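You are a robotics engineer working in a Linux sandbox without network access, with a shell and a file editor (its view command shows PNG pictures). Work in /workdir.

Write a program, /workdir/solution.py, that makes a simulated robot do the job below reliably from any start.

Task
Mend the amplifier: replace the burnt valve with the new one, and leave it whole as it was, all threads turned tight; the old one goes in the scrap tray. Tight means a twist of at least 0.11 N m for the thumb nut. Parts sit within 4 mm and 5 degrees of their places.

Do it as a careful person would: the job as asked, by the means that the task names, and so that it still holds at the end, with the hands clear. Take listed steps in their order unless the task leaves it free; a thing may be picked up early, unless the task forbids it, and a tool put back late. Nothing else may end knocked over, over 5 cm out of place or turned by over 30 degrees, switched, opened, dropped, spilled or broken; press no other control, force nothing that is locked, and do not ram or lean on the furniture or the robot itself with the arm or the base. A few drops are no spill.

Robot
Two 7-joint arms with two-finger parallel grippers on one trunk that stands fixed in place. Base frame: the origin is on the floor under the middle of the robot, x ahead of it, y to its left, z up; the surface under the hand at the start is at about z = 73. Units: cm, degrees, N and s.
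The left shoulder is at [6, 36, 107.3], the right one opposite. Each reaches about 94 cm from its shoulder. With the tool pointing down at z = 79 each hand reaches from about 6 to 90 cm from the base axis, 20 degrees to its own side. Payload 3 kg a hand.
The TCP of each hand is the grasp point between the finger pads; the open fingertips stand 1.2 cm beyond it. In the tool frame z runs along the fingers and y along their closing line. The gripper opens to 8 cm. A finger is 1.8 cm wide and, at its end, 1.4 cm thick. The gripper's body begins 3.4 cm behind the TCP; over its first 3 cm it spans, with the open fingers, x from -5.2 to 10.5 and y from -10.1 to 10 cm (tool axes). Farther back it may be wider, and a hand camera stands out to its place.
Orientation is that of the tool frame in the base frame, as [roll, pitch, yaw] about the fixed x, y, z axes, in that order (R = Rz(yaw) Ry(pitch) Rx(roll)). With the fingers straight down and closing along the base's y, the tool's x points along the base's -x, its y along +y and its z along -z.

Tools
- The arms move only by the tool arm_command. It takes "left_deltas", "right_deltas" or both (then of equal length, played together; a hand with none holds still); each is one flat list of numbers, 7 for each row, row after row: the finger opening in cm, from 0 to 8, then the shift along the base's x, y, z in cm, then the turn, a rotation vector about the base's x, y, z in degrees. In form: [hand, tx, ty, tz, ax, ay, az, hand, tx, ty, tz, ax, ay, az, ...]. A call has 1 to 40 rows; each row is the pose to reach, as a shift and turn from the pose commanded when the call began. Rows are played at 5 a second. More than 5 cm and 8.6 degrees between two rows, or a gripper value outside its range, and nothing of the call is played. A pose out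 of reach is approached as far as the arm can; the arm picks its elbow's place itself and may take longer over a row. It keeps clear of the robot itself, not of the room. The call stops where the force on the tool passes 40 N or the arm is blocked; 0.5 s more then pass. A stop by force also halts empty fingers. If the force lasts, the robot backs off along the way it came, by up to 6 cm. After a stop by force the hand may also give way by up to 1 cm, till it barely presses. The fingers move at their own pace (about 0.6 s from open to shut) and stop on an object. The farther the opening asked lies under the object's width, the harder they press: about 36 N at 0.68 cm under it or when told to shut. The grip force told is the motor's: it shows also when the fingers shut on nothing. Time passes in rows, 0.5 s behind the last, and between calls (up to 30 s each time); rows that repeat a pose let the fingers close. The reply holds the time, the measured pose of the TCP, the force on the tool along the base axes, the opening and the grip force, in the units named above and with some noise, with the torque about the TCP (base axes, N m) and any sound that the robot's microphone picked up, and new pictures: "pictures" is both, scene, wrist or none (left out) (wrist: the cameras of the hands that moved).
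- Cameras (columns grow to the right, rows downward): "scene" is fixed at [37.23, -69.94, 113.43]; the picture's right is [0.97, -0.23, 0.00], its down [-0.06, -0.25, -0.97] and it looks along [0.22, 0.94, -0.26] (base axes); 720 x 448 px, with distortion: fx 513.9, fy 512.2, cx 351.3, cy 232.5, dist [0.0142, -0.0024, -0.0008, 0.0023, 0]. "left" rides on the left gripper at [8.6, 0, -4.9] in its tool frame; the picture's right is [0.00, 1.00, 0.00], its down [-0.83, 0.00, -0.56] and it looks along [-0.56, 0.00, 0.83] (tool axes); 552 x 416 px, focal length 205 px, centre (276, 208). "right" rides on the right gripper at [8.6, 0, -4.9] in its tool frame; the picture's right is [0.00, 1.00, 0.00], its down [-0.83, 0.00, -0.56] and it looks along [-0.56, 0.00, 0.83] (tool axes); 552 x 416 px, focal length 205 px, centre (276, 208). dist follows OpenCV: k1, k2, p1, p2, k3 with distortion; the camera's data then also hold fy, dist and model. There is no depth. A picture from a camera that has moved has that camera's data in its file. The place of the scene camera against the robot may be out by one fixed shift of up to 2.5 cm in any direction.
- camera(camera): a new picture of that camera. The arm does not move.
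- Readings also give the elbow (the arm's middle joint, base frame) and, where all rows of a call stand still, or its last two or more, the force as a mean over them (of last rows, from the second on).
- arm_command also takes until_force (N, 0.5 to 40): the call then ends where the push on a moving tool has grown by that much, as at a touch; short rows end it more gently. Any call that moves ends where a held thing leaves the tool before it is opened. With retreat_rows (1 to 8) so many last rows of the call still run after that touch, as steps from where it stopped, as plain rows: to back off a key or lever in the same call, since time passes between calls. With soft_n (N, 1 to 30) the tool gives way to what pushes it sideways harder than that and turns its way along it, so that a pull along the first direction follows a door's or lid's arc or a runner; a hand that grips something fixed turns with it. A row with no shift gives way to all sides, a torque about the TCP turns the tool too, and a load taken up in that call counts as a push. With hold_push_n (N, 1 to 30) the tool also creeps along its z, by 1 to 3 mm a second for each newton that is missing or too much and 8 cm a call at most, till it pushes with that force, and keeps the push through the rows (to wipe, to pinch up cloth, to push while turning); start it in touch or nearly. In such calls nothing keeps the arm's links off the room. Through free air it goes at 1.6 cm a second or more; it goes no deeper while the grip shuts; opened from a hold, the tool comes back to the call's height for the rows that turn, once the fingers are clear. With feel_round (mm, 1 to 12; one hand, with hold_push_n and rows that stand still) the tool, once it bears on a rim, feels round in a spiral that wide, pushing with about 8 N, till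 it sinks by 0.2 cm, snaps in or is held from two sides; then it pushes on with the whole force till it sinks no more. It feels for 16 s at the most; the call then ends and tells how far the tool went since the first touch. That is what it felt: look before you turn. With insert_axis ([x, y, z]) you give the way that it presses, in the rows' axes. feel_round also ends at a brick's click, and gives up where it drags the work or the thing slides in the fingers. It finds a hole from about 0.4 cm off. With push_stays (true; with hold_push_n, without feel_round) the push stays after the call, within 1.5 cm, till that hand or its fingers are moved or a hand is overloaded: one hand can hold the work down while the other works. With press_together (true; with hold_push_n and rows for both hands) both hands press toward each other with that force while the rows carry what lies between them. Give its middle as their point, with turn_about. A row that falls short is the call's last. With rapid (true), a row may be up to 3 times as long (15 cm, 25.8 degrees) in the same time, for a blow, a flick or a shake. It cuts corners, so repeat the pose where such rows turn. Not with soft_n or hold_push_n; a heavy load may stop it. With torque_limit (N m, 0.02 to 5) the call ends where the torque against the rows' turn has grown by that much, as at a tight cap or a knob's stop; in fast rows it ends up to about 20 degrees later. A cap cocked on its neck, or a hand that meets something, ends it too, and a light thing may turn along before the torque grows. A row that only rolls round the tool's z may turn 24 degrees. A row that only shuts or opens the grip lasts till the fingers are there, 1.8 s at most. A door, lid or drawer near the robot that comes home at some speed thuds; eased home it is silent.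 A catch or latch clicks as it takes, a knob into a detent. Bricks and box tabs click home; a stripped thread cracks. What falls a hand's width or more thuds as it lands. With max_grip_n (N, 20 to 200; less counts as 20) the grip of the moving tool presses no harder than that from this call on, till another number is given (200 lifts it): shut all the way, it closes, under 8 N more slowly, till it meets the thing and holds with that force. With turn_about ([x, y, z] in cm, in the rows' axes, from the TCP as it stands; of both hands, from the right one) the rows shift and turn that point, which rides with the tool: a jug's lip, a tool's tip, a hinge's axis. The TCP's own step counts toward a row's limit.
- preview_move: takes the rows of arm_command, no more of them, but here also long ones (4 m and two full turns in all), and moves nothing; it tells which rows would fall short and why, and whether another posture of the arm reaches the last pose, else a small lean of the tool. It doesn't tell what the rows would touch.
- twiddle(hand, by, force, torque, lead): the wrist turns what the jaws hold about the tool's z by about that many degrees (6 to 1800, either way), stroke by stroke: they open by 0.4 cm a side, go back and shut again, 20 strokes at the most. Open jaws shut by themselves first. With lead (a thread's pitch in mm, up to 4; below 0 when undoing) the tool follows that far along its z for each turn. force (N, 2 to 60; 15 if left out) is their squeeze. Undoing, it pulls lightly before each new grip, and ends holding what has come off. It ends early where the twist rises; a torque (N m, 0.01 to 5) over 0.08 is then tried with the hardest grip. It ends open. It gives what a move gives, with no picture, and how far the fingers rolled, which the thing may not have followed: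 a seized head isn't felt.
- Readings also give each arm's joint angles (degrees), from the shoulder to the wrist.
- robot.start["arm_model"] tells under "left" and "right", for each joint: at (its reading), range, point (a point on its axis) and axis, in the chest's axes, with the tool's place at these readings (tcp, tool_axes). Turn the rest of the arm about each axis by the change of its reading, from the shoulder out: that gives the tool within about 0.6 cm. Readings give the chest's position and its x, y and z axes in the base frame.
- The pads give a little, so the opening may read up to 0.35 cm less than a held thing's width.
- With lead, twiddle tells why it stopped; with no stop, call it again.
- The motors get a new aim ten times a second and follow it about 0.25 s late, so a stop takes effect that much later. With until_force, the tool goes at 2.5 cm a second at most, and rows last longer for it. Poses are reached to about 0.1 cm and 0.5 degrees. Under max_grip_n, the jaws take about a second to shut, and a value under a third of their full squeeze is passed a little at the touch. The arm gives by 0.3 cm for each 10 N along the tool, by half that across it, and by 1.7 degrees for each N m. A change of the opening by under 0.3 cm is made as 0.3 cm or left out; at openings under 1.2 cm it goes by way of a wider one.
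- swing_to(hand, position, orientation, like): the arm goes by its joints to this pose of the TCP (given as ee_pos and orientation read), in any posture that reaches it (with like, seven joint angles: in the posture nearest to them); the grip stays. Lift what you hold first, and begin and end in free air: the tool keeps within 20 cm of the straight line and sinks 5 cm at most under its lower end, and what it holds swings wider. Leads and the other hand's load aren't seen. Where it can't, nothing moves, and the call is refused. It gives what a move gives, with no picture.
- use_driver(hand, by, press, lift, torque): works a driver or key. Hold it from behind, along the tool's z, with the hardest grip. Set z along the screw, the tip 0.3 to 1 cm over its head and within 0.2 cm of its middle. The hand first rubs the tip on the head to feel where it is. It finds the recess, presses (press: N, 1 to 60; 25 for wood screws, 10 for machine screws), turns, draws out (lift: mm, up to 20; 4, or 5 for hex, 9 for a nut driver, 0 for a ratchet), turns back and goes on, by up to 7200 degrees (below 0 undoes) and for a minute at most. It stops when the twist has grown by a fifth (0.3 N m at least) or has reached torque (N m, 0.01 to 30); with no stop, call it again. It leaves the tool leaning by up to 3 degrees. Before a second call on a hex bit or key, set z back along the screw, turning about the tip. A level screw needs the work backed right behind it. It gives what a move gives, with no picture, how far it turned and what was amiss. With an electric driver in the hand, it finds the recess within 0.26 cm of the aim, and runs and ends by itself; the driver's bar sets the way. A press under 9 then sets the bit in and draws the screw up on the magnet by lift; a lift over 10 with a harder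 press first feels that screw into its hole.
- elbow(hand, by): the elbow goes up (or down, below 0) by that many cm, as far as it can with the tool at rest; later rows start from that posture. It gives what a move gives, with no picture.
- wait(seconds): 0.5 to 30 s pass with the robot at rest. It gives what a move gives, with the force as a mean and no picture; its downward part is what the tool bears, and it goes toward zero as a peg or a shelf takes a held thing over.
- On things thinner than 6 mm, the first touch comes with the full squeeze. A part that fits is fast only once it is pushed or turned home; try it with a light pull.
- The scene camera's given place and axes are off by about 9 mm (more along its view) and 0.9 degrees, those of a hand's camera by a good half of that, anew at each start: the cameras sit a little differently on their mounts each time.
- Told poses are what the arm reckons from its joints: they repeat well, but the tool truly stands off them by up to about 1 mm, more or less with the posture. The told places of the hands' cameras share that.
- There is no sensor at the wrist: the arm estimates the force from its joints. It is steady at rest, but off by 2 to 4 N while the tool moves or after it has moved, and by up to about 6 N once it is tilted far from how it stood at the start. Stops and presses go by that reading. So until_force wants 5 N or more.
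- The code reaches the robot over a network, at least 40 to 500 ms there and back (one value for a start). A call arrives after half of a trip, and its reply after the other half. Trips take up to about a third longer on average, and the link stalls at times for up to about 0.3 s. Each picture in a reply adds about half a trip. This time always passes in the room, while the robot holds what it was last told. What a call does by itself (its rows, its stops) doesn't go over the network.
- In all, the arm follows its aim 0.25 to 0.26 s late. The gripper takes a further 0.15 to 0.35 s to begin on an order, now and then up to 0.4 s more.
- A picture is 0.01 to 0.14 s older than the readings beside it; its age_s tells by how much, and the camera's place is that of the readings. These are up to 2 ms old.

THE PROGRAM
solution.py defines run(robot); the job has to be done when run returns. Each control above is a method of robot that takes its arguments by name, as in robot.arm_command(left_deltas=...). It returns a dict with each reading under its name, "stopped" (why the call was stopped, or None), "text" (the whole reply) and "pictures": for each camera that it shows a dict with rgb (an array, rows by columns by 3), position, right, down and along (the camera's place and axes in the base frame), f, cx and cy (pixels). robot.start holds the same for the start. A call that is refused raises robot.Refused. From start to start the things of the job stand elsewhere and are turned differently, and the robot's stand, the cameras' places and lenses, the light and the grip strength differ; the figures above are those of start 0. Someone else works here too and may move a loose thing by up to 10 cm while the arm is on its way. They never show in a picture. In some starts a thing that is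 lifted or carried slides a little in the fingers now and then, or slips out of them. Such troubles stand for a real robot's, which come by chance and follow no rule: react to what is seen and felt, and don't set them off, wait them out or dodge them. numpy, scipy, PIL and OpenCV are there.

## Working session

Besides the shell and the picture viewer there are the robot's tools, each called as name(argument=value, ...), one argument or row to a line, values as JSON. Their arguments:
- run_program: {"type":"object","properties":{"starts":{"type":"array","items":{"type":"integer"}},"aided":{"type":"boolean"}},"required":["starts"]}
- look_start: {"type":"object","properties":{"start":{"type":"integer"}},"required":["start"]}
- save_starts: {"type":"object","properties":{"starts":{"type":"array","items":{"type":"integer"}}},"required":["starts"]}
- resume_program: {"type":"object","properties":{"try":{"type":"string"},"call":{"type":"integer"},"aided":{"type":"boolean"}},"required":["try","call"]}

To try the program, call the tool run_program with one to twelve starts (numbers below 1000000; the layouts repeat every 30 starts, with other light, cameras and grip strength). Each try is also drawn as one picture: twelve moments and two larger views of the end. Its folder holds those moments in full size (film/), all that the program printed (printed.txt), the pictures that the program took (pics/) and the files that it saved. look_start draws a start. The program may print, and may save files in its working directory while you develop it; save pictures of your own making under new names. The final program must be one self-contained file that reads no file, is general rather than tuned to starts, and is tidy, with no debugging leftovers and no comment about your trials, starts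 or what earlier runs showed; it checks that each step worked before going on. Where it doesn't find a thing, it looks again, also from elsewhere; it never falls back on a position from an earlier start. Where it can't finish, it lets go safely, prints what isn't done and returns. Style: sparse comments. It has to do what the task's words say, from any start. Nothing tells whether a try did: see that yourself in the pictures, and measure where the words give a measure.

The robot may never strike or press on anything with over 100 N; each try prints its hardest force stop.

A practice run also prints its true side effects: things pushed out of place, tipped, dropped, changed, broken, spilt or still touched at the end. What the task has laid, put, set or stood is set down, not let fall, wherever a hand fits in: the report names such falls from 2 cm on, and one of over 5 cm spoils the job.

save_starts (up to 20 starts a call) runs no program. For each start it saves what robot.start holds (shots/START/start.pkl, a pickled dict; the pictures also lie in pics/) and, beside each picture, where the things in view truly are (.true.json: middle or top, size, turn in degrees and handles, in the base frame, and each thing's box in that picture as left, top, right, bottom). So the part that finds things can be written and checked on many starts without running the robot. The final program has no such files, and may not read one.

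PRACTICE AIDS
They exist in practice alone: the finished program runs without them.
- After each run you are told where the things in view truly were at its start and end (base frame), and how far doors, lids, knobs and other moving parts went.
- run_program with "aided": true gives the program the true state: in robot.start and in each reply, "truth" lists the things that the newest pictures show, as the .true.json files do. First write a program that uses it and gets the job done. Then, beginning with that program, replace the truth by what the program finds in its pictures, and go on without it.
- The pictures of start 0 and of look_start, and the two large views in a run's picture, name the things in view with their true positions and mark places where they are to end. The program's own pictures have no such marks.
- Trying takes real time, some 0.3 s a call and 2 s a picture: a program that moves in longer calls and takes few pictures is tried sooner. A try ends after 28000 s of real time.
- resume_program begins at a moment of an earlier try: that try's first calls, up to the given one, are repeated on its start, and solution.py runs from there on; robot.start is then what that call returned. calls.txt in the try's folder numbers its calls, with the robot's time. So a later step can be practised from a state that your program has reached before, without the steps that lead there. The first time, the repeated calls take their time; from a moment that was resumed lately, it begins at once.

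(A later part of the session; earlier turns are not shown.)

run_program(
  starts=[0,1,10,19],
  aided=true,
)

```text
start 0: the program ran to its end; ended at 73 s after 26 calls; force stops 0; side effects: va nut2 is still touched; picture: runs/007_start0/film.png
truly, at the start (base frame, cm): valve cage middle [58.6, 9.0, 85.5], turned -90.0 degrees; valve middle [58.6, 10.2, 83.3], turned -90.0 degrees; valve middle [45.6, -5.2, 74.5], turned 46.0 degrees; thumb nut middle [55.8, 17.8, 89.5], turned -90.0 degrees; thumb nut middle [61.4, 17.8, 89.5], turned -90.0 degrees; thumb nut middle [55.8, 0.2, 89.5], turned -90.0 degrees; thumb nut middle [61.4, 0.2, 89.5], turned -90.0 degrees; burnt valve middle [58.6, 4.4, 83.3], turned -90.0 degrees; scrap top [68.3, -14.0, 73.4], turned -90.0 degrees; scrap tray middle [68.3, -14.0, 74.6], turned -90.0 degrees; valve holder middle [55.3, -12.5, 73.9], turned -90.0 degrees; tailpiece middle [71.3, -28.0, 73.7], turned -93.0 degrees; covered pickup middle [56.8, -27.3, 74.2], turned -94.0 degrees; valve amp middle [61.1, 9.0, 81.4], turned -90.0 degrees; guitar bridge middle [70.8, -34.5, 73.6], turned -86.0 degrees; open-coil pickup middle [56.8, -34.5, 74.2], turned -87.0 degrees
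truly, at the end (base frame, cm): valve cage middle [58.6, 9.0, 85.5], turned -90.0 degrees; valve middle [58.6, 10.2, 83.3], turned -90.0 degrees; valve middle [45.6, -5.2, 74.5], turned 46.0 degrees; thumb nut middle [55.8, 17.8, 89.5], turned -90.0 degrees; thumb nut middle [61.4, 17.8, 89.5], turned -90.0 degrees; thumb nut middle [55.9, 0.2, 92.1], turned -176.0 degrees; thumb nut middle [61.4, 0.2, 89.5], turned -90.0 degrees; burnt valve middle [58.6, 4.4, 83.3], turned -90.0 degrees; scrap top [68.3, -14.0, 73.4], turned -90.0 degrees; valve amp middle [61.1, 9.0, 81.4], turned -90.0 degrees; valve holder middle [55.3, -12.5, 73.9], turned -90.0 degrees; scrap tray middle [68.3, -14.0, 74.6], turned -90.0 degrees; covered pickup middle [56.8, -27.3, 74.2], turned -94.0 degrees; tailpiece middle [71.3, -28.0, 73.7], turned -93.0 degrees; open-coil pickup middle [56.8, -34.5, 74.2], turned -87.0 degrees; leaflet middle [90.7, 19.7, 86.3], turned -82.0 degrees
.1] T [-0.12 -0.06 -0.18] q [-9, 35, 50, 110, -34, 52, -163] 
  back r t 29.6 p [55.89  0.23 90.46] rpy [-178.8, 0.0, 129.9] gap 2.85 gf 0.0 F [-0.7  0.3 -0.2] T [ 0.   -0.14 -0.24] q [32, 24, 4, 111, -2, 46, 88] 
  turned r t 33.3 p [55.78  0.2  90.53] rpy [180.0, 1.2, 40.1] gap 1.91 gf 36.1 F [-2.   0.9  0.5] T [ 0.05 -0.08 -0.27] q [-9, 35, 50, 110, -34, 52, -163] 
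  back r t 37.1 p [55.83  0.23 90.59] rpy [-178.9, 0.1, 129.6] gap 2.81 gf 0.1 F [-1.   2.4 -0.2] T [-0.2  -0.38 -0.27] q [33, 24, 4, 111, -2, 46, 88] 
  turned r t 40.8 p [55.81  0.23 90.64] rpy [179.9, 1.0, 40.0] gap 1.84 gf 28.4 F [0.8 0.6 1. ] T [-0.28  0.04 -0.14] q [-9, 34, 49, 110, -33, 52, -163] 
  back r t 44.4 p [55.82  0.27 90.6 ] rpy [-178.8, 0.1, 129.6] gap 2.85 gf 0.2 F [1.5 1.4 1.5] T [-0.23  0.13 -0.15] q [33, 24, 4, 111, -2, 46, 88] 
  turned r t 48.1 p [55.77  0.2  90.66] rpy [179.5, 1.3, 40.0] gap 1.91 gf 35.7 F [-2.2  1.3  0.3] T [-0.14 -0.01 -0.3 ] q [-8, 34, 49, 110, -33, 52, -163] 
  back r t 52.0 p [55.85  0.23 90.65] rpy [-178.4, 0.4, 129.8] gap 2.81 gf 0.1 F [-0.2  0.6  1. ] T [-0.08 -0.21 -0.33] q [33, 24, 3, 111, -3, 47, 88] 
  turned r t 55.7 p [55.81  0.24 90.73] rpy [179.4, 1.4, 39.9] gap 1.84 gf 28.0 F [ 1.3  0.5 -0.2] T [-0.23 -0.07 -0.33] q [-8, 34, 49, 110, -33, 53, -162] 
  back r t 59.3 p [55.87  0.24 90.74] rpy [-178.3, 0.7, 129.8] gap 2.85 gf 0.1 F [-0.7  0.2  0.5] T [ 0.03 -0.2  -0.28] q [33, 24, 4, 111, -3, 47, 88] 
    thumb nut [([55.8, 17.8, 89.5], -90.0, 0), ([61.4, 17.8, 89.5], -90.0, 0), ([55.8, 0.2, 90.0], 4.0, 0), ([61.4, 0.2, 89.5], -90.0, 0)]
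  turned r t 63.1 p [55.84  0.2  90.82] rpy [179.5, 1.9, 39.8] gap 1.91 gf 36.3 F [-0.9  1.5  0.5] T [-0.13  0.06 -0.31] q [-8, 34, 49, 109, -33, 53, -163] 
  back r t 66.7 p [55.87  0.21 90.76] rpy [-178.5, 0.2, 129.7] gap 2.81 gf 0.0 F [ 1.1  0.9 -0.7] T [-0.12 -0.08 -0.17] q [33, 24, 3, 111, -2, 47, 88] 
    thumb nut [([55.8, 17.8, 89.5], -90.0, 0), ([61.4, 17.8, 89.5], -90.0, 0), ([55.8, 0.2, 90.0], -86.0, 0), ([61.4, 0.2, 89.5], -90.0, 0)]
  turned r t 70.5 p [55.83  0.21 90.8 ] rpy [179.9, 1.8, 39.9] gap 1.84 gf 28.9 F [0.  0.9 1.3] T [ 0.01 -0.15 -0.3 ] q [-8, 34, 49, 109, -32, 53, -163] 
real 98.1710901260376
 r t 72.5 p [55.9   0.22 92.86] rpy [179.9, 1.8, 39.8] gap 1.84 gf 28.3 F [-0.4  0.2 -0.6] T [ 0.02 -0.19 -0.4 ] q [-9, 33, 50, 109, -31, 55, -164] 
    thumb nut [([55.8, 17.8, 89.5], -90.0, 0), ([61.4, 17.8, 89.5], -90.0, 0), ([55.9, 0.2, 92.1], -176.0, 2), ([61.4, 0.2, 89.5], -90.0, 0)]

start 1: the program ran to its end; ended at 73 s after 26 calls; force stops 0; side effects: va nut2 is still touched; picture: runs/007_start1/film.png
truly, at the start (base frame, cm): valve cage middle [63.6, 19.0, 85.5], turned -90.0 degrees; valve middle [63.6, 20.2, 83.3], turned -90.0 degrees; valve middle [47.7, -4.8, 74.6], turned 177.0 degrees; thumb nut middle [60.8, 27.8, 89.5], turned -90.0 degrees; thumb nut middle [66.4, 27.8, 89.5], turned -90.0 degrees; thumb nut middle [60.8, 10.2, 89.5], turned -90.0 degrees; thumb nut middle [66.4, 10.2, 89.5], turned -90.0 degrees; burnt valve middle [63.6, 14.4, 83.3], turned -90.0 degrees; scrap top [73.3, -4.0, 73.4], turned -90.0 degrees; valve holder middle [60.3, -2.5, 73.9], turned -90.0 degrees
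truly, at the end (base frame, cm): valve cage middle [63.6, 19.0, 85.5], turned -90.0 degrees; valve middle [63.6, 20.2, 83.3], turned -90.0 degrees; valve middle [47.7, -4.8, 74.6], turned 177.0 degrees; thumb nut middle [60.8, 27.8, 89.5], turned -90.0 degrees; thumb nut middle [66.4, 27.8, 89.5], turned -90.0 degrees; thumb nut middle [60.9, 10.2, 92.2], turned -176.0 degrees; thumb nut middle [66.4, 10.2, 89.5], turned -90.0 degrees; burnt valve middle [63.6, 14.4, 83.3], turned -90.0 degrees; scrap top [73.3, -4.0, 73.4], turned -90.0 degrees; valve amp middle [66.1, 19.0, 81.4], turned -90.0 degrees; valve holder middle [60.3, -2.5, 73.9], turned -90.0 degrees; scrap tray middle [73.3, -4.0, 74.6], turned -90.0 degrees; covered pickup middle [61.8, -17.3, 74.2], turned -94.0 degrees; tailpiece middle [76.3, -18.0, 73.7], turned -93.0 degrees; leaflet middle [92.8, 28.5, 86.3], turned -84.0 degrees; open-coil pickup middle [61.8, -24.5, 74.2], turned -87.0 degrees
 [-3.2 -3.8  0. ] T [ 0.04  0.23 -0.04] q [6, 50, 46, 83, -38, 63, -160] 
  back r t 30.6 p [60.82 10.21 90.48] rpy [-180.0, -0.8, 129.6] gap 2.83 gf 0.1 F [ 1.8 -1.2  0.4] T [0.2  0.24 0.06] q [40, 40, -1, 85, 2, 55, 90] 
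  turned r t 34.4 p [60.68 10.15 90.5 ] rpy [-179.5, 0.4, 40.1] gap 1.9 gf 32.9 F [-2.4 -2.3  0.8] T [-0.1   0.36 -0.08] q [7, 50, 46, 83, -37, 63, -161] 
  back r t 38.3 p [60.84 10.17 90.56] rpy [-179.1, -1.1, 129.9] gap 2.8 gf 0.0 F [ 1.6 -0.5 -0.6] T [ 0.02  0.28 -0.13] q [41, 40, -1, 84, 2, 57, 89] 
  turned r t 41.9 p [60.7  10.18 90.58] rpy [-179.3, 1.2, 40.0] gap 1.85 gf 33.0 F [-2.  -1.6 -0.4] T [0.11 0.23 0.08] q [7, 51, 45, 82, -37, 64, -161] 
  back r t 45.5 p [60.79 10.17 90.56] rpy [-178.4, -0.6, 129.7] gap 2.83 gf 0.1 F [ 1.6 -0.7 -0.2] T [ 0.1   0.31 -0.01] q [41, 41, -1, 83, 2, 58, 89] 
  turned r t 49.0 p [60.69 10.18 90.59] rpy [-179.9, 1.4, 40.1] gap 1.9 gf 32.8 F [-2.4 -1.8 -1.2] T [ 0.02  0.05 -0.07] q [8, 50, 44, 82, -36, 64, -162] 
  back r t 52.6 p [60.79 10.19 90.71] rpy [-178.5, 0.0, 129.8] gap 2.8 gf 0.0 F [ 1.4 -1.2 -0.4] T [ 0.19  0.2  -0.05] q [41, 41, -1, 83, 0, 58, 90] 
  turned r t 56.1 p [60.68 10.2  90.66] rpy [-179.9, 1.5, 40.3] gap 1.85 gf 32.8 F [-2.  -0.1 -0.4] T [ 0.09  0.14 -0.01] q [8, 51, 45, 81, -37, 65, -161] 
  back r t 59.7 p [60.77 10.2  90.76] rpy [-178.5, -0.1, 129.7] gap 2.83 gf 0.0 F [1.1 0.2 0.1] T [ 0.05  0.24 -0.07] q [41, 40, -1, 83, 1, 58, 90] 
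    thumb nut [([60.8, 27.8, 89.5], -90.0, 0), ([66.4, 27.8, 89.5], -90.0, 0), ([60.8, 10.2, 90.0], 4.0, 0), ([66.4, 10.2, 89.5], -90.0, 0)]
  turned r t 63.5 p [60.75 10.21 90.86] rpy [-179.6, 1.3, 40.2] gap 1.9 gf 33.2 F [-1.1 -2.2 -0.7] T [ 0.19  0.43 -0.03] q [8, 50, 45, 81, -36, 65, -162] 
  back r t 67.0 p [60.77 10.26 90.81] rpy [-178.9, -0.2, 129.5] gap 2.8 gf 0.0 F [ 2.1 -1.1 -0.7] T [0.21 0.3  0.  ] q [40, 40, 0, 83, 1, 58, 90] 
    thumb nut [([60.8, 27.8, 89.5], -90.0, 0), ([66.4, 27.8, 89.5], -90.0, 0), ([60.8, 10.2, 90.0], -86.0, 0), ([66.4, 10.2, 89.5], -90.0, 0)]
  turned r t 70.9 p [60.75 10.2  90.78] rpy [-179.7, 1.0, 39.9] gap 1.85 gf 32.8 F [ 0.6  0.3 -1.5] T [ 0.03  0.28 -0.02] q [7, 51, 46, 82, -37, 64, -161] 
real 97.9918954372406
 r t 73.0 p [60.83 10.2  92.82] rpy [-179.7, 1.0, 39.8] gap 1.85 gf 33.2 F [ 1.5  1.  -1.6] T [-0.05  0.33 -0.14] q [7, 49, 46, 81, -36, 66, -161] 
    thumb nut [([60.8, 27.8, 89.5], -90.0, 0), ([66.4, 27.8, 89.5], -90.0, 0), ([60.9, 10.2, 92.2], -176.0, 1), ([66.4, 10.2, 89.5], -90.0, 0)]

start 10: the program ran to its end; ended at 74 s after 26 calls; force stops 0; side effects: va nut2 is still touched; picture: runs/007_start10/film.png
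truly, at the start (base frame, cm): valve damper middle [68.6, -2.7, 87.3], turned -90.0 degrees; valve cage middle [68.6, -1.0, 85.5], turned -90.0 degrees; valve middle [68.6, 0.2, 83.3], turned -90.0 degrees; valve middle [58.6, -19.1, 74.5], turned -177.0 degrees; thumb nut middle [65.8, 7.8, 89.5], turned -90.0 degrees; thumb nut middle [71.4, 7.8, 89.5], turned -90.0 degrees; thumb nut middle [65.8, -9.8, 89.5], turned -90.0 degrees; thumb nut middle [71.4, -9.8, 89.5], turned -90.0 degrees; burnt valve middle [68.6, -5.6, 83.3], turned -90.0 degrees; scrap top [78.3, -24.0, 73.4], turned -90.0 degrees; valve holder middle [65.3, -22.5, 73.9], turned -90.0 degrees; valve amp middle [71.2, -1.0, 81.4], turned -90.0 degrees
truly, at the end (base frame, cm): valve damper middle [68.6, -2.7, 87.3], turned -90.0 degrees; valve cage middle [68.6, -1.0, 85.5], turned -90.0 degrees; valve middle [68.6, 0.2, 83.3], turned -90.0 degrees; valve middle [58.6, -19.1, 74.5], turned -177.0 degrees; thumb nut middle [65.8, 7.8, 89.5], turned -90.0 degrees; thumb nut middle [71.4, 7.8, 89.5], turned -90.0 degrees; thumb nut middle [65.8, -9.8, 92.1], turned -177.0 degrees; thumb nut middle [71.4, -9.8, 89.5], turned -90.0 degrees; burnt valve middle [68.6, -5.6, 83.3], turned -90.0 degrees; scrap top [78.3, -24.0, 73.4], turned -90.0 degrees; valve amp middle [71.1, -1.0, 81.4], turned -90.0 degrees; valve holder middle [65.3, -22.5, 73.9], turned -90.0 degrees; scrap tray middle [78.3, -24.0, 74.6], turned -90.0 degrees; covered pickup middle [66.8, -37.3, 74.2], turned -94.0 degrees; tailpiece middle [81.3, -38.0, 73.7], turned -93.0 degrees; leaflet middle [98.4, 8.3, 86.3], turned -104.0 degrees
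truly, parts that move: brown parts box right front ear turns from 90 (shut) to 0 (open) degrees: -0 at the start, -0 to -0 on the way, -0 at the end
, 46, 57, 101, -45, 59, -170] 
  back r t 30.3 p [65.82 -9.78 90.44] rpy [-179.9, 0.0, 129.9] gap 2.85 gf 0.0 F [ 0.4  1.3 -1.7] T [-0.1   0.19  0.  ] q [13, 30, 12, 103, -8, 48, 79] 
  turned r t 34.1 p [65.74 -9.81 90.49] rpy [-179.9, -0.1, 40.1] gap 1.91 gf 33.8 F [ 0.9  2.  -1.1] T [ 0.04  0.33 -0.06] q [-24, 46, 57, 101, -44, 59, -170] 
  back r t 37.9 p [65.8  -9.87 90.52] rpy [179.7, 0.2, 130.1] gap 2.81 gf 0.0 F [ 0.2  1.7 -1.2] T [-0.17  0.2  -0.09] q [14, 29, 11, 104, -8, 48, 78] 
  turned r t 41.7 p [65.75 -9.8  90.56] rpy [-179.9, -0.3, 40.1] gap 1.84 gf 34.7 F [0.6 3.1 0.3] T [-0.05  0.31  0.03] q [-24, 46, 57, 101, -45, 58, -170] 
  back r t 45.5 p [65.76 -9.83 90.54] rpy [179.5, -0.1, 130.0] gap 2.83 gf 0.0 F [ 1.5  2.9 -0.9] T [-0.17  0.27 -0.12] q [13, 29, 12, 104, -8, 47, 78] 
  turned r t 49.3 p [65.76 -9.8  90.61] rpy [-179.6, -0.5, 40.4] gap 1.91 gf 34.4 F [-1.9  1.5 -1.2] T [-0.07  0.14 -0.11] q [-24, 46, 57, 101, -45, 58, -171] 
  back r t 53.1 p [65.79 -9.79 90.59] rpy [179.1, -0.4, 129.9] gap 2.81 gf 0.0 F [ 1.1  1.1 -0.6] T [0.02 0.23 0.16] q [13, 29, 12, 104, -7, 47, 78] 
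  turned r t 56.8 p [65.79 -9.78 90.68] rpy [-179.3, -0.8, 40.2] gap 1.84 gf 33.8 F [-0.1  0.7 -2. ] T [-0.06  0.18 -0.03] q [-25, 46, 57, 101, -44, 58, -171] 
  back r t 60.4 p [65.8  -9.79 90.67] rpy [178.9, -1.0, 130.2] gap 2.83 gf 0.1 F [ 0.3  1.5 -0.2] T [-0.2   0.02  0.02] q [12, 29, 13, 104, -7, 47, 77] 
    thumb nut [([65.8, 7.8, 89.5], -90.0, 0), ([71.4, 7.8, 89.5], -90.0, 0), ([65.8, -9.8, 90.0], 4.0, 0), ([71.4, -9.8, 89.5], -90.0, 0)]
  turned r t 64.4 p [65.78 -9.8  90.73] rpy [-178.8, -1.1, 40.2] gap 1.91 gf 33.4 F [ 0.8  1.1 -0.1] T [-0.05  0.32  0.15] q [-25, 46, 58, 101, -44, 58, -171] 
  back r t 68.0 p [65.76 -9.82 90.7 ] rpy [178.6, -1.2, 130.1] gap 2.81 gf 0.0 F [ 0.3  0.4 -0.8] T [-0.04  0.07  0.17] q [14, 29, 11, 104, -5, 47, 76] 
    thumb nut [([65.8, 7.8, 89.5], -90.0, 0), ([71.4, 7.8, 89.5], -90.0, 0), ([65.8, -9.8, 90.0], -87.0, 0), ([71.4, -9.8, 89.5], -90.0, 0)]
  turned r t 71.9 p [65.78 -9.8  90.75] rpy [-178.5, -1.5, 40.3] gap 1.84 gf 33.5 F [ 1.2  3.4 -0.7] T [-0.27  0.33  0.14] q [-26, 46, 58, 102, -44, 57, -171] 
real 103.11965799331665
 r t 73.9 p [65.75 -9.79 92.75] rpy [-178.5, -1.5, 40.2] gap 1.84 gf 34.2 F [-0.4  1.  -1.3] T [ 0.02  0.19 -0.05] q [-27, 45, 60, 101, -43, 59, -172] 
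    thumb nut [([65.8, 7.8, 89.5], -90.0, 0), ([71.4, 7.8, 89.5], -90.0, 0), ([65.8, -9.8, 92.1], -177.0, 2), ([71.4, -9.8, 89.5], -90.0, 0)]

start 19: the program ran to its end; ended at 76 s after 26 calls; force stops 0; side effects: va nut2 is still touched; picture: runs/007_start19/film.png
truly, at the start (base frame, cm): valve cage middle [58.6, -1.0, 85.5], turned -90.0 degrees; valve middle [58.6, 0.2, 83.3], turned -90.0 degrees; valve middle [66.2, -23.6, 74.5], turned 61.0 degrees; thumb nut middle [55.8, 7.8, 89.5], turned -90.0 degrees; thumb nut middle [61.4, 7.8, 89.5], turned -90.0 degrees; thumb nut middle [55.8, -9.8, 89.5], turned -90.0 degrees; thumb nut middle [61.4, -9.8, 89.5], turned -90.0 degrees; burnt valve middle [58.6, -5.6, 83.3], turned -90.0 degrees; scrap top [46.2, -11.8, 73.4], turned 89.0 degrees; valve holder middle [61.1, -27.2, 73.9], turned -109.0 degrees; covered pickup middle [56.8, -37.3, 74.2], turned -94.0 degrees; open-coil pickup middle [56.8, -44.5, 74.2], turned -87.0 degrees; valve amp middle [61.2, -1.0, 81.4], turned -90.0 degrees; tailpiece middle [71.3, -38.0, 73.7], turned -93.0 degrees
truly, at the end (base frame, cm): valve cage middle [58.6, -1.0, 85.5], turned -90.0 degrees; valve middle [58.6, 0.2, 83.3], turned -90.0 degrees; valve middle [66.2, -23.6, 74.5], turned 61.0 degrees; thumb nut middle [55.8, 7.8, 89.5], turned -90.0 degrees; thumb nut middle [61.4, 7.8, 89.5], turned -90.0 degrees; thumb nut middle [55.9, -9.8, 92.1], turned -175.0 degrees; thumb nut middle [61.4, -9.8, 89.5], turned -90.0 degrees; burnt valve middle [58.6, -5.6, 83.3], turned -90.0 degrees; scrap top [46.2, -11.8, 73.4], turned 89.0 degrees; valve amp middle [61.2, -1.0, 81.4], turned -90.0 degrees; scrap tray middle [46.2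, -11.8, 74.6], turned 89.0 degrees; valve holder middle [61.1, -27.2, 73.9], turned -109.0 degrees; leaflet middle [86.5, -1.0, 86.3], turned -87.0 degrees; covered pickup middle [56.8, -37.3, 74.2], turned -94.0 degrees; tailpiece middle [71.3, -38.0, 73.7], turned -93.0 degrees; open-coil pickup middle [56.8, -44.5, 74.2], turned -87.0 degrees
truly, parts that move: brown parts box right front ear turns from 90 (shut) to 0 (open) degrees: -0 at the start, -0 to -0 on the way, -0 at the end; brown parts box right side turns from 90 (shut) to 0 (open) degrees: 0 at the start, 0 to 0 on the way, 0 at the end
-0.14 -0.01] q [-23, 25, 52, 123, -30, 44, -172] 
  back r t 30.9 p [55.85 -9.79 90.47] rpy [179.9, 0.9, 130.0] gap 2.88 gf 0.0 F [ 0.  -1.2  1.3] T [ 0.18  0.1  -0.06] q [19, 16, 9, 124, -5, 40, 82] 
  turned r t 34.8 p [55.71 -9.81 90.56] rpy [179.1, 0.1, 40.4] gap 1.92 gf 20.1 F [-5.6 -1.9  1.9] T [ 0.13  0.28 -0.06] q [-24, 26, 53, 123, -31, 45, -171] 
  back r t 39.0 p [55.87 -9.77 90.52] rpy [-179.9, 0.8, 129.8] gap 2.82 gf 0.1 F [0.5 0.7 1.3] T [-0.03  0.12 -0.06] q [18, 16, 10, 124, -5, 40, 82] 
  turned r t 42.8 p [55.73 -9.82 90.57] rpy [179.0, 0.2, 40.4] gap 1.86 gf 19.6 F [-3.6 -1.5 -0.4] T [-0.01  0.3  -0.1 ] q [-22, 25, 51, 123, -30, 45, -172] 
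  back r t 46.8 p [55.88 -9.82 90.59] rpy [-179.7, 1.0, 129.9] gap 2.85 gf 0.1 F [ 0.5 -0.3  1.6] T [ 0.    0.11 -0.21] q [19, 16, 9, 124, -5, 40, 82] 
  turned r t 50.6 p [55.71 -9.81 90.66] rpy [179.1, 0.3, 40.2] gap 1.92 gf 20.1 F [-5.2 -1.7  2.1] T [ 0.12  0.14 -0.05] q [-21, 24, 50, 123, -28, 44, -173] 
  back r t 54.6 p [55.81 -9.76 90.64] rpy [-179.6, 1.0, 129.7] gap 2.82 gf 0.1 F [-0.1 -0.2 -0.3] T [ 0.02  0.15 -0.12] q [20, 16, 8, 124, -5, 40, 82] 
  turned r t 58.6 p [55.77 -9.78 90.71] rpy [178.9, 0.3, 40.1] gap 1.86 gf 19.5 F [-2.4  1.5  0.7] T [-0.15  0.33 -0.03] q [-20, 24, 49, 123, -28, 44, -173] 
  back r t 62.4 p [55.81 -9.78 90.73] rpy [-179.6, 1.0, 129.7] gap 2.88 gf 0.1 F [1.4 0.1 0.3] T [ 0.02  0.19 -0.09] q [20, 16, 8, 124, -5, 40, 82] 
    thumb nut [([55.8, 7.8, 89.5], -90.0, 0), ([61.4, 7.8, 89.5], -90.0, 0), ([55.8, -9.8, 90.0], 5.0, 0), ([61.4, -9.8, 89.5], -90.0, 0)]
  turned r t 66.4 p [55.79 -9.78 90.81] rpy [178.8, 0.5, 40.3] gap 1.92 gf 20.0 F [-2.9  0.8 -0.5] T [-0.03  0.19 -0.13] q [-20, 24, 49, 123, -28, 45, -173] 
  back r t 70.2 p [55.87 -9.78 90.77] rpy [-179.5, 1.0, 129.9] gap 2.82 gf 0.1 F [-0.2  0.4  0.7] T [ 0.02 -0.04  0.09] q [20, 16, 8, 124, -5, 41, 82] 
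    thumb nut [([55.8, 7.8, 89.5], -90.0, 0), ([61.4, 7.8, 89.5], -90.0, 0), ([55.8, -9.8, 90.0], -86.0, 0), ([61.4, -9.8, 89.5], -90.0, 0)]
  turned r t 74.1 p [55.78 -9.78 90.79] rpy [179.1, 0.6, 40.4] gap 1.86 gf 19.8 F [-3.9  0.9  1.1] T [-0.13  0.06  0.  ] q [-20, 24, 49, 123, -27, 45, -174] 
real 102.00170183181763
 r t 76.1 p [55.82 -9.79 92.79] rpy [179.1, 0.5, 40.1] gap 1.86 gf 20.0 F [-0.5 -1.1  0. ] T [ 0.28 -0.05 -0.09] q [-21, 21, 50, 123, -24, 46, -176] 
    thumb nut [([55.8, 7.8, 89.5], -90.0, 0), ([61.4, 7.8, 89.5], -90.0, 0), ([55.9, -9.8, 92.1], -175.0, 1), ([61.4, -9.8, 89.5], -90.0, 0)]
```

```bash
cd /workdir; ls runs; cat runs/007*/printed.txt | cut -c1-200
```

```text
003_start7
004_start0
005_start0
006_start0
007_start0
007_start1
007_start10
007_start19
 r t 6.6 p [55.84  0.21 90.36] rpy [-179.8, 0.0, 129.6] gap 2.99 gf 0.0 F [0.8 0.2 1.5] T [-0.08 -0.13 -0.18] q [31, 24, 5, 112, -3, 44, 88] 
  turned r t 10.4 p [55.78  0.21 90.36] rpy [179.8, 0.5, 39.9] gap 1.84 gf 28.7 F [-2.5  0.2  0.1] T [ 0.01 -0.1  -0.24] q [-9, 34, 49, 110, -34, 51, -162] 
  back r t 14.2 p [55.84  0.21 90.38] rpy [-179.5, 0.1, 129.8] gap 2.85 gf 0.3 F [-1.1  0.1  0.2] T [ 0.15 -0.13 -0.35] q [33, 24, 3, 112, -2, 45, 88] 
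    thumb nut [([55.8, 17.8, 89.5], -90.0, 0), ([61.4, 17.8, 89.5], -90.0, 0), ([55.8, 0.2, 89.6], -178.0, 0), ([61.4, 0.2, 89.5], -90.0, 0)]
  turned r t 18.0 p [55.77  0.21 90.43] rpy [179.7, 0.6, 40.1] gap 1.91 gf 35.9 F [-2.4  0.9  0.1] T [-0.21  0.06 -0.25] q [-9, 35, 49, 110, -34, 51, -162] 
  back r t 21.7 p [55.91  0.24 90.47] rpy [-179.3, 0.0, 129.7] gap 2.81 gf 0.0 F [-0.6  0.4  0.4] T [-0.03 -0.11 -0.36] q [33, 24, 3, 112, -2, 45, 88] 
  turned r t 25.7 p [55.78  0.22 90.52] rpy [179.9, 0.9, 40.3] gap 1.84 gf 28.1 F [-3.6  0.6 -0.1] T [-0.12 -0.06 -0.18] q [-9, 35, 50, 110, -34, 52, -163] 
  back r t 29.6 p [55.89  0.23 90.46] rpy [-178.8, 0.0, 129.9] gap 2.85 gf 0.0 F [-0.7  0.3 -0.2] T [ 0.   -0.14 -0.24] q [32, 24, 4, 111, -2, 46, 88] 
  turned r t 33.3 p [55.78  0.2  90.53] rpy [180.0, 1.2, 40.1] gap 1.91 gf 36.1 F [-2.   0.9  0.5] T [ 0.05 -0.08 -0.27] q [-9, 35, 50, 110, -34, 52, -163] 
  back r t 37.1 p [55.83  0.23 90.59] rpy [-178.9, 0.1, 129.6] gap 2.81 gf 0.1 F [-1.   2.4 -0.2] T [-0.2  -0.38 -0.27] q [33, 24, 4, 111, -2, 46, 88] 
  turned r t 40.8 p [55.81  0.23 90.64] rpy [179.9, 1.0, 40.0] gap 1.84 gf 28.4 F [0.8 0.6 1. ] T [-0.28  0.04 -0.14] q [-9, 34, 49, 110, -33, 52, -163] 
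  back r t 44.4 p [55.82  0.27 90.6 ] rpy [-178.8, 0.1, 129.6] gap 2.85 gf 0.2 F [1.5 1.4 1.5] T [-0.23  0.13 -0.15] q [33, 24, 4, 111, -2, 46, 88] 
  turned r t 48.1 p [55.77  0.2  90.66] rpy [179.5, 1.3, 40.0] gap 1.91 gf 35.7 F [-2.2  1.3  0.3] T [-0.14 -0.01 -0.3 ] q [-8, 34, 49, 110, -33, 52, -163] 
  back r t 52.0 p [55.85  0.23 90.65] rpy [-178.4, 0.4, 129.8] gap 2.81 gf 0.1 F [-0.2  0.6  1. ] T [-0.08 -0.21 -0.33] q [33, 24, 3, 111, -3, 47, 88] 
  turned r t 55.7 p [55.81  0.24 90.73] rpy [179.4, 1.4, 39.9] gap 1.84 gf 28.0 F [ 1.3  0.5 -0.2] T [-0.23 -0.07 -0.33] q [-8, 34, 49, 110, -33, 53, -162] 
  back r t 59.3 p [55.87  0.24 90.74] rpy [-178.3, 0.7, 129.8] gap 2.85 gf 0.1 F [-0.7  0.2  0.5] T [ 0.03 -0.2  -0.28] q [33, 24, 4, 111, -3, 47, 88] 
    thumb nut [([55.8, 17.8, 89.5], -90.0, 0), ([61.4, 17.8, 89.5], -90.0, 0), ([55.8, 0.2, 90.0], 4.0, 0), ([61.4, 0.2, 89.5], -90.0, 0)]
  turned r t 63.1 p [55.84  0.2  90.82] rpy [179.5, 1.9, 39.8] gap 1.91 gf 36.3 F [-0.9  1.5  0.5] T [-0.13  0.06 -0.31] q [-8, 34, 49, 109, -33, 53, -163] 
  back r t 66.7 p [55.87  0.21 90.76] rpy [-178.5, 0.2, 129.7] gap 2.81 gf 0.0 F [ 1.1  0.9 -0.7] T [-0.12 -0.08 -0.17] q [33, 24, 3, 111, -2, 47, 88] 
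    thumb nut [([55.8, 17.8, 89.5], -90.0, 0), ([61.4, 17.8, 89.5], -90.0, 0), ([55.8, 0.2, 90.0], -86.0, 0), ([61.4, 0.2, 89.5], -90.0, 0)]
  turned r t 70.5 p [55.83  0.21 90.8 ] rpy [179.9, 1.8, 39.9] gap 1.84 gf 28.9 F [0.  0.9 1.3] T [ 0.01 -0.15 -0.3 ] q [-8, 34, 49, 109, -32, 53, -163] 
real 98.1710901260376
 r t 72.5 p [55.9   0.22 92.86] rpy [179.9, 1.8, 39.8] gap 1.84 gf 28.3 F [-0.4  0.2 -0.6] T [ 0.02 -0.19 -0.4 ] q [-9, 33, 50, 109, -31, 55, -164] 
    thumb nut [([55.8, 17.8, 89.5], -90.0, 0), ([61.4, 17.8, 89.5], -90.0, 0), ([55.9, 0.2, 92.1], -176.0, 2), ([61.4, 0.2, 89.5], -90.0, 0)]
 r t 7.6 p [60.78 10.23 90.27] rpy [179.7, 0.2, 129.6] gap 2.97 gf 0.1 F [ 1.9 -0.2  0.5] T [0.12 0.27 0.19] q [38, 40, 2, 85, -2, 55, 92] 
  turned r t 11.3 p [60.69 10.21 90.3 ] rpy [-179.9, -0.2, 40.0] gap 1.85 gf 32.6 F [-0.9  0.  -0.1] T [ 0.04  0.2  -0.01] q [6, 51, 46, 83, -39, 62, -160] 
  back r t 14.9 p [60.81 10.18 90.37] rpy [179.7, -0.2, 129.7] gap 2.86 gf 0.1 F [ 2.7 -0.1  0.1] T [-0.01  0.28 -0.04] q [40, 40, 1, 85, 0, 55, 91] 
    thumb nut [([60.8, 27.8, 89.5], -90.0, 0), ([66.4, 27.8, 89.5], -90.0, 0), ([60.8, 10.2, 89.6], -177.0, 0), ([66.4, 10.2, 89.5], -90.0, 0)]
  turned r t 18.7 p [60.65 10.15 90.36] rpy [-179.7, -0.1, 40.3] gap 1.9 gf 32.7 F [-3.6 -3.3  0.9] T [ 0.04  0.48 -0.03] q [6, 51, 47, 83, -39, 63, -160] 
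  back r t 22.7 p [60.74 10.2  90.44] rpy [179.8, -0.5, 129.7] gap 2.8 gf 0.1 F [ 1.5 -0.1 -1.6] T [ 0.09  0.28 -0.15] q [40, 40, 0, 85, 1, 55, 90] 
  turned r t 26.4 p [60.66 10.13 90.45] rpy [-179.5, 0.0, 40.0] gap 1.85 gf 33.2 F [-3.2 -3.8  0. ] T [ 0.04  0.23 -0.04] q [6, 50, 46, 83, -38, 63, -160] 
  back r t 30.6 p [60.82 10.21 90.48] rpy [-180.0, -0.8, 129.6] gap 2.83 gf 0.1 F [ 1.8 -1.2  0.4] T [0.2  0.24 0.06] q [40, 40, -1, 85, 2, 55, 90] 
  turned r t 34.4 p [60.68 10.15 90.5 ] rpy [-179.5, 0.4, 40.1] gap 1.9 gf 32.9 F [-2.4 -2.3  0.8] T [-0.1   0.36 -0.08] q [7, 50, 46, 83, -37, 63, -161] 
  back r t 38.3 p [60.84 10.17 90.56] rpy [-179.1, -1.1, 129.9] gap 2.8 gf 0.0 F [ 1.6 -0.5 -0.6] T [ 0.02  0.28 -0.13] q [41, 40, -1, 84, 2, 57, 89] 
  turned r t 41.9 p [60.7  10.18 90.58] rpy [-179.3, 1.2, 40.0] gap 1.85 gf 33.0 F [-2.  -1.6 -0.4] T [0.11 0.23 0.08] q [7, 51, 45, 82, -37, 64, -161] 
  back r t 45.5 p [60.79 10.17 90.56] rpy [-178.4, -0.6, 129.7] gap 2.83 gf 0.1 F [ 1.6 -0.7 -0.2] T [ 0.1   0.31 -0.01] q [41, 41, -1, 83, 2, 58, 89] 
  turned r t 49.0 p [60.69 10.18 90.59] rpy [-179.9, 1.4, 40.1] gap 1.9 gf 32.8 F [-2.4 -1.8 -1.2] T [ 0.02  0.05 -0.07] q [8, 50, 44, 82, -36, 64, -162] 
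  back r t 52.6 p [60.79 10.19 90.71] rpy [-178.5, 0.0, 129.8] gap 2.8 gf 0.0 F [ 1.4 -1.2 -0.4] T [ 0.19  0.2  -0.05] q [41, 41, -1, 83, 0, 58, 90] 
  turned r t 56.1 p [60.68 10.2  90.66] rpy [-179.9, 1.5, 40.3] gap 1.85 gf 32.8 F [-2.  -0.1 -0.4] T [ 0.09  0.14 -0.01] q [8, 51, 45, 81, -37, 65, -161] 
  back r t 59.7 p [60.77 10.2  90.76] rpy [-178.5, -0.1, 129.7] gap 2.83 gf 0.0 F [1.1 0.2 0.1] T [ 0.05  0.24 -0.07] q [41, 40, -1, 83, 1, 58, 90] 
    thumb nut [([60.8, 27.8, 89.5], -90.0, 0), ([66.4, 27.8, 89.5], -90.0, 0), ([60.8, 10.2, 90.0], 4.0, 0), ([66.4, 10.2, 89.5], -90.0, 0)]
  turned r t 63.5 p [60.75 10.21 90.86] rpy [-179.6, 1.3, 40.2] gap 1.9 gf 33.2 F [-1.1 -2.2 -0.7] T [ 0.19  0.43 -0.03] q [8, 50, 45, 81, -36, 65, -162] 
  back r t 67.0 p [60.77 10.26 90.81] rpy [-178.9, -0.2, 129.5] gap 2.8 gf 0.0 F [ 2.1 -1.1 -0.7] T [0.21 0.3  0.  ] q [40, 40, 0, 83, 1, 58, 90] 
    thumb nut [([60.8, 27.8, 89.5], -90.0, 0), ([66.4, 27.8, 89.5], -90.0, 0), ([60.8, 10.2, 90.0], -86.0, 0), ([66.4, 10.2, 89.5], -90.0, 0)]
  turned r t 70.9 p [60.75 10.2  90.78] rpy [-179.7, 1.0, 39.9] gap 1.85 gf 32.8 F [ 0.6  0.3 -1.5] T [ 0.03  0.28 -0.02] q [7, 51, 46, 82, -37, 64, -161] 
real 97.9918954372406
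 r t 73.0 p [60.83 10.2  92.82] rpy [-179.7, 1.0, 39.8] gap 1.85 gf 33.2 F [ 1.5  1.  -1.6] T [-0.05  0.33 -0.14] q [7, 49, 46, 81, -36, 66, -161] 
    thumb nut [([60.8, 27.8, 89.5], -90.0, 0), ([66.4, 27.8, 89.5], -90.0, 0), ([60.9, 10.2, 92.2], -176.0, 1), ([66.4, 10.2, 89.5], -90.0, 0)]
 r t 7.6 p [65.75 -9.88 90.23] rpy [180.0, 0.0, 130.1] gap 3.04 gf 0.1 F [ 0.3  1.1 -2.2] T [ 0.11  0.27 -0.06] q [13, 30, 12, 104, -8, 48, 78] 
  turned r t 11.4 p [65.74 -9.8  90.33] rpy [-180.0, -0.2, 40.3] gap 1.84 gf 34.4 F [0.4 2.7 0.7] T [-0.04  0.2   0.03] q [-24, 46, 56, 101, -44, 58, -170] 
  back r t 15.0 p [65.76 -9.82 90.32] rpy [179.9, 0.0, 130.2] gap 2.85 gf 0.1 F [ 0.5  1.9 -1.8] T [-0.07  0.22  0.19] q [14, 30, 11, 103, -7, 48, 78] 
    thumb nut [([65.8, 7.8, 89.5], -90.0, 0), ([71.4, 7.8, 89.5], -90.0, 0), ([65.8, -9.8, 89.6], -179.0, 0), ([71.4, -9.8, 89.5], -90.0, 0)]
  turned r t 18.9 p [65.74 -9.79 90.38] rpy [180.0, -0.1, 40.1] gap 1.91 gf 33.8 F [ 0.8  2.1 -2.1] T [-0.08  0.36  0.13] q [-24, 46, 56, 101, -44, 58, -170] 
  back r t 22.7 p [65.74 -9.84 90.33] rpy [179.8, 0.0, 130.2] gap 2.81 gf 0.1 F [ 2.   0.9 -1.5] T [0.04 0.51 0.16] q [14, 29, 10, 104, -7, 47, 78] 
  turned r t 26.5 p [65.75 -9.77 90.43] rpy [180.0, 0.0, 40.2] gap 1.84 gf 34.2 F [-0.4  3.4  0.3] T [-0.24  0.12 -0.04] q [-24, 46, 57, 101, -45, 59, -170] 
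  back r t 30.3 p [65.82 -9.78 90.44] rpy [-179.9, 0.0, 129.9] gap 2.85 gf 0.0 F [ 0.4  1.3 -1.7] T [-0.1   0.19  0.  ] q [13, 30, 12, 103, -8, 48, 79] 
  turned r t 34.1 p [65.74 -9.81 90.49] rpy [-179.9, -0.1, 40.1] gap 1.91 gf 33.8 F [ 0.9  2.  -1.1] T [ 0.04  0.33 -0.06] q [-24, 46, 57, 101, -44, 59, -170] 
  back r t 37.9 p [65.8  -9.87 90.52] rpy [179.7, 0.2, 130.1] gap 2.81 gf 0.0 F [ 0.2  1.7 -1.2] T [-0.17  0.2  -0.09] q [14, 29, 11, 104, -8, 48, 78] 
  turned r t 41.7 p [65.75 -9.8  90.56] rpy [-179.9, -0.3, 40.1] gap 1.84 gf 34.7 F [0.6 3.1 0.3] T [-0.05  0.31  0.03] q [-24, 46, 57, 101, -45, 58, -170] 
  back r t 45.5 p [65.76 -9.83 90.54] rpy [179.5, -0.1, 130.0] gap 2.83 gf 0.0 F [ 1.5  2.9 -0.9] T [-0.17  0.27 -0.12] q [13, 29, 12, 104, -8, 47, 78] 
  turned r t 49.3 p [65.76 -9.8  90.61] rpy [-179.6, -0.5, 40.4] gap 1.91 gf 34.4 F [-1.9  1.5 -1.2] T [-0.07  0.14 -0.11] q [-24, 46, 57, 101, -45, 58, -171] 
  back r t 53.1 p [65.79 -9.79 90.59] rpy [179.1, -0.4, 129.9] gap 2.81 gf 0.0 F [ 1.1  1.1 -0.6] T [0.02 0.23 0.16] q [13, 29, 12, 104, -7, 47, 78] 
  turned r t 56.8 p [65.79 -9.78 90.68] rpy [-179.3, -0.8, 40.2] gap 1.84 gf 33.8 F [-0.1  0.7 -2. ] T [-0.06  0.18 -0.03] q [-25, 46, 57, 101, -44, 58, -171] 
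  back r t 60.4 p [65.8  -9.79 90.67] rpy [178.9, -1.0, 130.2] gap 2.83 gf 0.1 F [ 0.3  1.5 -0.2] T [-0.2   0.02  0.02] q [12, 29, 13, 104, -7, 47, 77] 
    thumb nut [([65.8, 7.8, 89.5], -90.0, 0), ([71.4, 7.8, 89.5], -90.0, 0), ([65.8, -9.8, 90.0], 4.0, 0), ([71.4, -9.8, 89.5], -90.0, 0)]
  turned r t 64.4 p [65.78 -9.8  90.73] rpy [-178.8, -1.1, 40.2] gap 1.91 gf 33.4 F [ 0.8  1.1 -0.1] T [-0.05  0.32  0.15] q [-25, 46, 58, 101, -44, 58, -171] 
  back r t 68.0 p [65.76 -9.82 90.7 ] rpy [178.6, -1.2, 130.1] gap 2.81 gf 0.0 F [ 0.3  0.4 -0.8] T [-0.04  0.07  0.17] q [14, 29, 11, 104, -5, 47, 76] 
    thumb nut [([65.8, 7.8, 89.5], -90.0, 0), ([71.4, 7.8, 89.5], -90.0, 0), ([65.8, -9.8, 90.0], -87.0, 0), ([71.4, -9.8, 89.5], -90.0, 0)]
  turned r t 71.9 p [65.78 -9.8  90.75] rpy [-178.5, -1.5, 40.3] gap 1.84 gf 33.5 F [ 1.2  3.4 -0.7] T [-0.27  0.33  0.14] q [-26, 46, 58, 102, -44, 57, -171] 
real 103.11965799331665
 r t 73.9 p [65.75 -9.79 92.75] rpy [-178.5, -1.5, 40.2] gap 1.84 gf 34.2 F [-0.4  1.  -1.3] T [ 0.02  0.19 -0.05] q [-27, 45, 60, 101, -43, 59, -172] 
    thumb nut [([65.8, 7.8, 89.5], -90.0, 0), ([71.4, 7.8, 89.5], -90.0, 0), ([65.8, -9.8, 92.1], -177.0, 2), ([71.4, -9.8, 89.5], -90.0, 0)]
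 r t 8.0 p [55.85 -9.75 90.24] rpy [-180.0, 0.3, 129.8] gap 3.06 gf 0.1 F [ 0.4 -1.2  0.8] T [0.17 0.12 0.07] q [16, 16, 12, 124, -6, 40, 82] 
  turned r t 11.8 p [55.75 -9.8  90.33] rpy [179.6, -0.4, 40.6] gap 1.86 gf 19.3 F [-1.4  0.5  0.7] T [0.02 0.39 0.06] q [-25, 26, 53, 123, -31, 44, -171] 
  back r t 15.4 p [55.85 -9.8  90.36] rpy [179.8, 0.8, 129.9] gap 2.88 gf 0.1 F [-0.5 -1.   0.3] T [ 0.18 -0.03 -0.03] q [18, 16, 10, 124, -5, 39, 82] 
    thumb nut [([55.8, 7.8, 89.5], -90.0, 0), ([61.4, 7.8, 89.5], -90.0, 0), ([55.8, -9.8, 89.6], -178.0, 0), ([61.4, -9.8, 89.5], -90.0, 0)]
  turned r t 19.3 p [55.74 -9.82 90.48] rpy [178.9, -0.3, 40.4] gap 1.92 gf 20.3 F [-4.3 -1.7  1.3] T [ 0.13  0.12 -0.11] q [-24, 26, 53, 124, -32, 44, -171] 
  back r t 23.6 p [55.83 -9.76 90.42] rpy [179.8, 1.1, 129.9] gap 2.82 gf 0.1 F [-0.4 -0.5  1.4] T [ 0.02 -0.01 -0.03] q [18, 16, 10, 125, -6, 39, 82] 
  turned r t 27.4 p [55.73 -9.79 90.51] rpy [178.9, -0.2, 40.2] gap 1.86 gf 19.9 F [-5.   0.   0.5] T [-0.07 -0.14 -0.01] q [-23, 25, 52, 123, -30, 44, -172] 
  back r t 30.9 p [55.85 -9.79 90.47] rpy [179.9, 0.9, 130.0] gap 2.88 gf 0.0 F [ 0.  -1.2  1.3] T [ 0.18  0.1  -0.06] q [19, 16, 9, 124, -5, 40, 82] 
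  turned r t 34.8 p [55.71 -9.81 90.56] rpy [179.1, 0.1, 40.4] gap 1.92 gf 20.1 F [-5.6 -1.9  1.9] T [ 0.13  0.28 -0.06] q [-24, 26, 53, 123, -31, 45, -171] 
  back r t 39.0 p [55.87 -9.77 90.52] rpy [-179.9, 0.8, 129.8] gap 2.82 gf 0.1 F [0.5 0.7 1.3] T [-0.03  0.12 -0.06] q [18, 16, 10, 124, -5, 40, 82] 
  turned r t 42.8 p [55.73 -9.82 90.57] rpy [179.0, 0.2, 40.4] gap 1.86 gf 19.6 F [-3.6 -1.5 -0.4] T [-0.01  0.3  -0.1 ] q [-22, 25, 51, 123, -30, 45, -172] 
  back r t 46.8 p [55.88 -9.82 90.59] rpy [-179.7, 1.0, 129.9] gap 2.85 gf 0.1 F [ 0.5 -0.3  1.6] T [ 0.    0.11 -0.21] q [19, 16, 9, 124, -5, 40, 82] 
  turned r t 50.6 p [55.71 -9.81 90.66] rpy [179.1, 0.3, 40.2] gap 1.92 gf 20.1 F [-5.2 -1.7  2.1] T [ 0.12  0.14 -0.05] q [-21, 24, 50, 123, -28, 44, -173] 
  back r t 54.6 p [55.81 -9.76 90.64] rpy [-179.6, 1.0, 129.7] gap 2.82 gf 0.1 F [-0.1 -0.2 -0.3] T [ 0.02  0.15 -0.12] q [20, 16, 8, 124, -5, 40, 82] 
  turned r t 58.6 p [55.77 -9.78 90.71] rpy [178.9, 0.3, 40.1] gap 1.86 gf 19.5 F [-2.4  1.5  0.7] T [-0.15  0.33 -0.03] q [-20, 24, 49, 123, -28, 44, -173] 
  back r t 62.4 p [55.81 -9.78 90.73] rpy [-179.6, 1.0, 129.7] gap 2.88 gf 0.1 F [1.4 0.1 0.3] T [ 0.02  0.19 -0.09] q [20, 16, 8, 124, -5, 40, 82] 
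    thumb nut [([55.8, 7.8, 89.5], -90.0, 0), ([61.4, 7.8, 89.5], -90.0, 0), ([55.8, -9.8, 90.0], 5.0, 0), ([61.4, -9.8, 89.5], -90.0, 0)]
  turned r t 66.4 p [55.79 -9.78 90.81] rpy [178.8, 0.5, 40.3] gap 1.92 gf 20.0 F [-2.9  0.8 -0.5] T [-0.03  0.19 -0.13] q [-20, 24, 49, 123, -28, 45, -173] 
  back r t 70.2 p [55.87 -9.78 90.77] rpy [-179.5, 1.0, 129.9] gap 2.82 gf 0.1 F [-0.2  0.4  0.7] T [ 0.02 -0.04  0.09] q [20, 16, 8, 124, -5, 41, 82] 
    thumb nut [([55.8, 7.8, 89.5], -90.0, 0), ([61.4, 7.8, 89.5], -90.0, 0), ([55.8, -9.8, 90.0], -86.0, 0), ([61.4, -9.8, 89.5], -90.0, 0)]
  turned r t 74.1 p [55.78 -9.78 90.79] rpy [179.1, 0.6, 40.4] gap 1.86 gf 19.8 F [-3.9  0.9  1.1] T [-0.13  0.06  0.  ] q [-20, 24, 49, 123, -27, 45, -174] 
real 102.00170183181763
 r t 76.1 p [55.82 -9.79 92.79] rpy [179.1, 0.5, 40.1] gap 1.86 gf 20.0 F [-0.5 -1.1  0. ] T [ 0.28 -0.05 -0.09] q [-21, 21, 50, 123, -24, 46, -176] 
    thumb nut [([55.8, 7.8, 89.5], -90.0, 0), ([61.4, 7.8, 89.5], -90.0, 0), ([55.9, -9.8, 92.1], -175.0, 1), ([61.4, -9.8, 89.5], -90.0, 0)]
```

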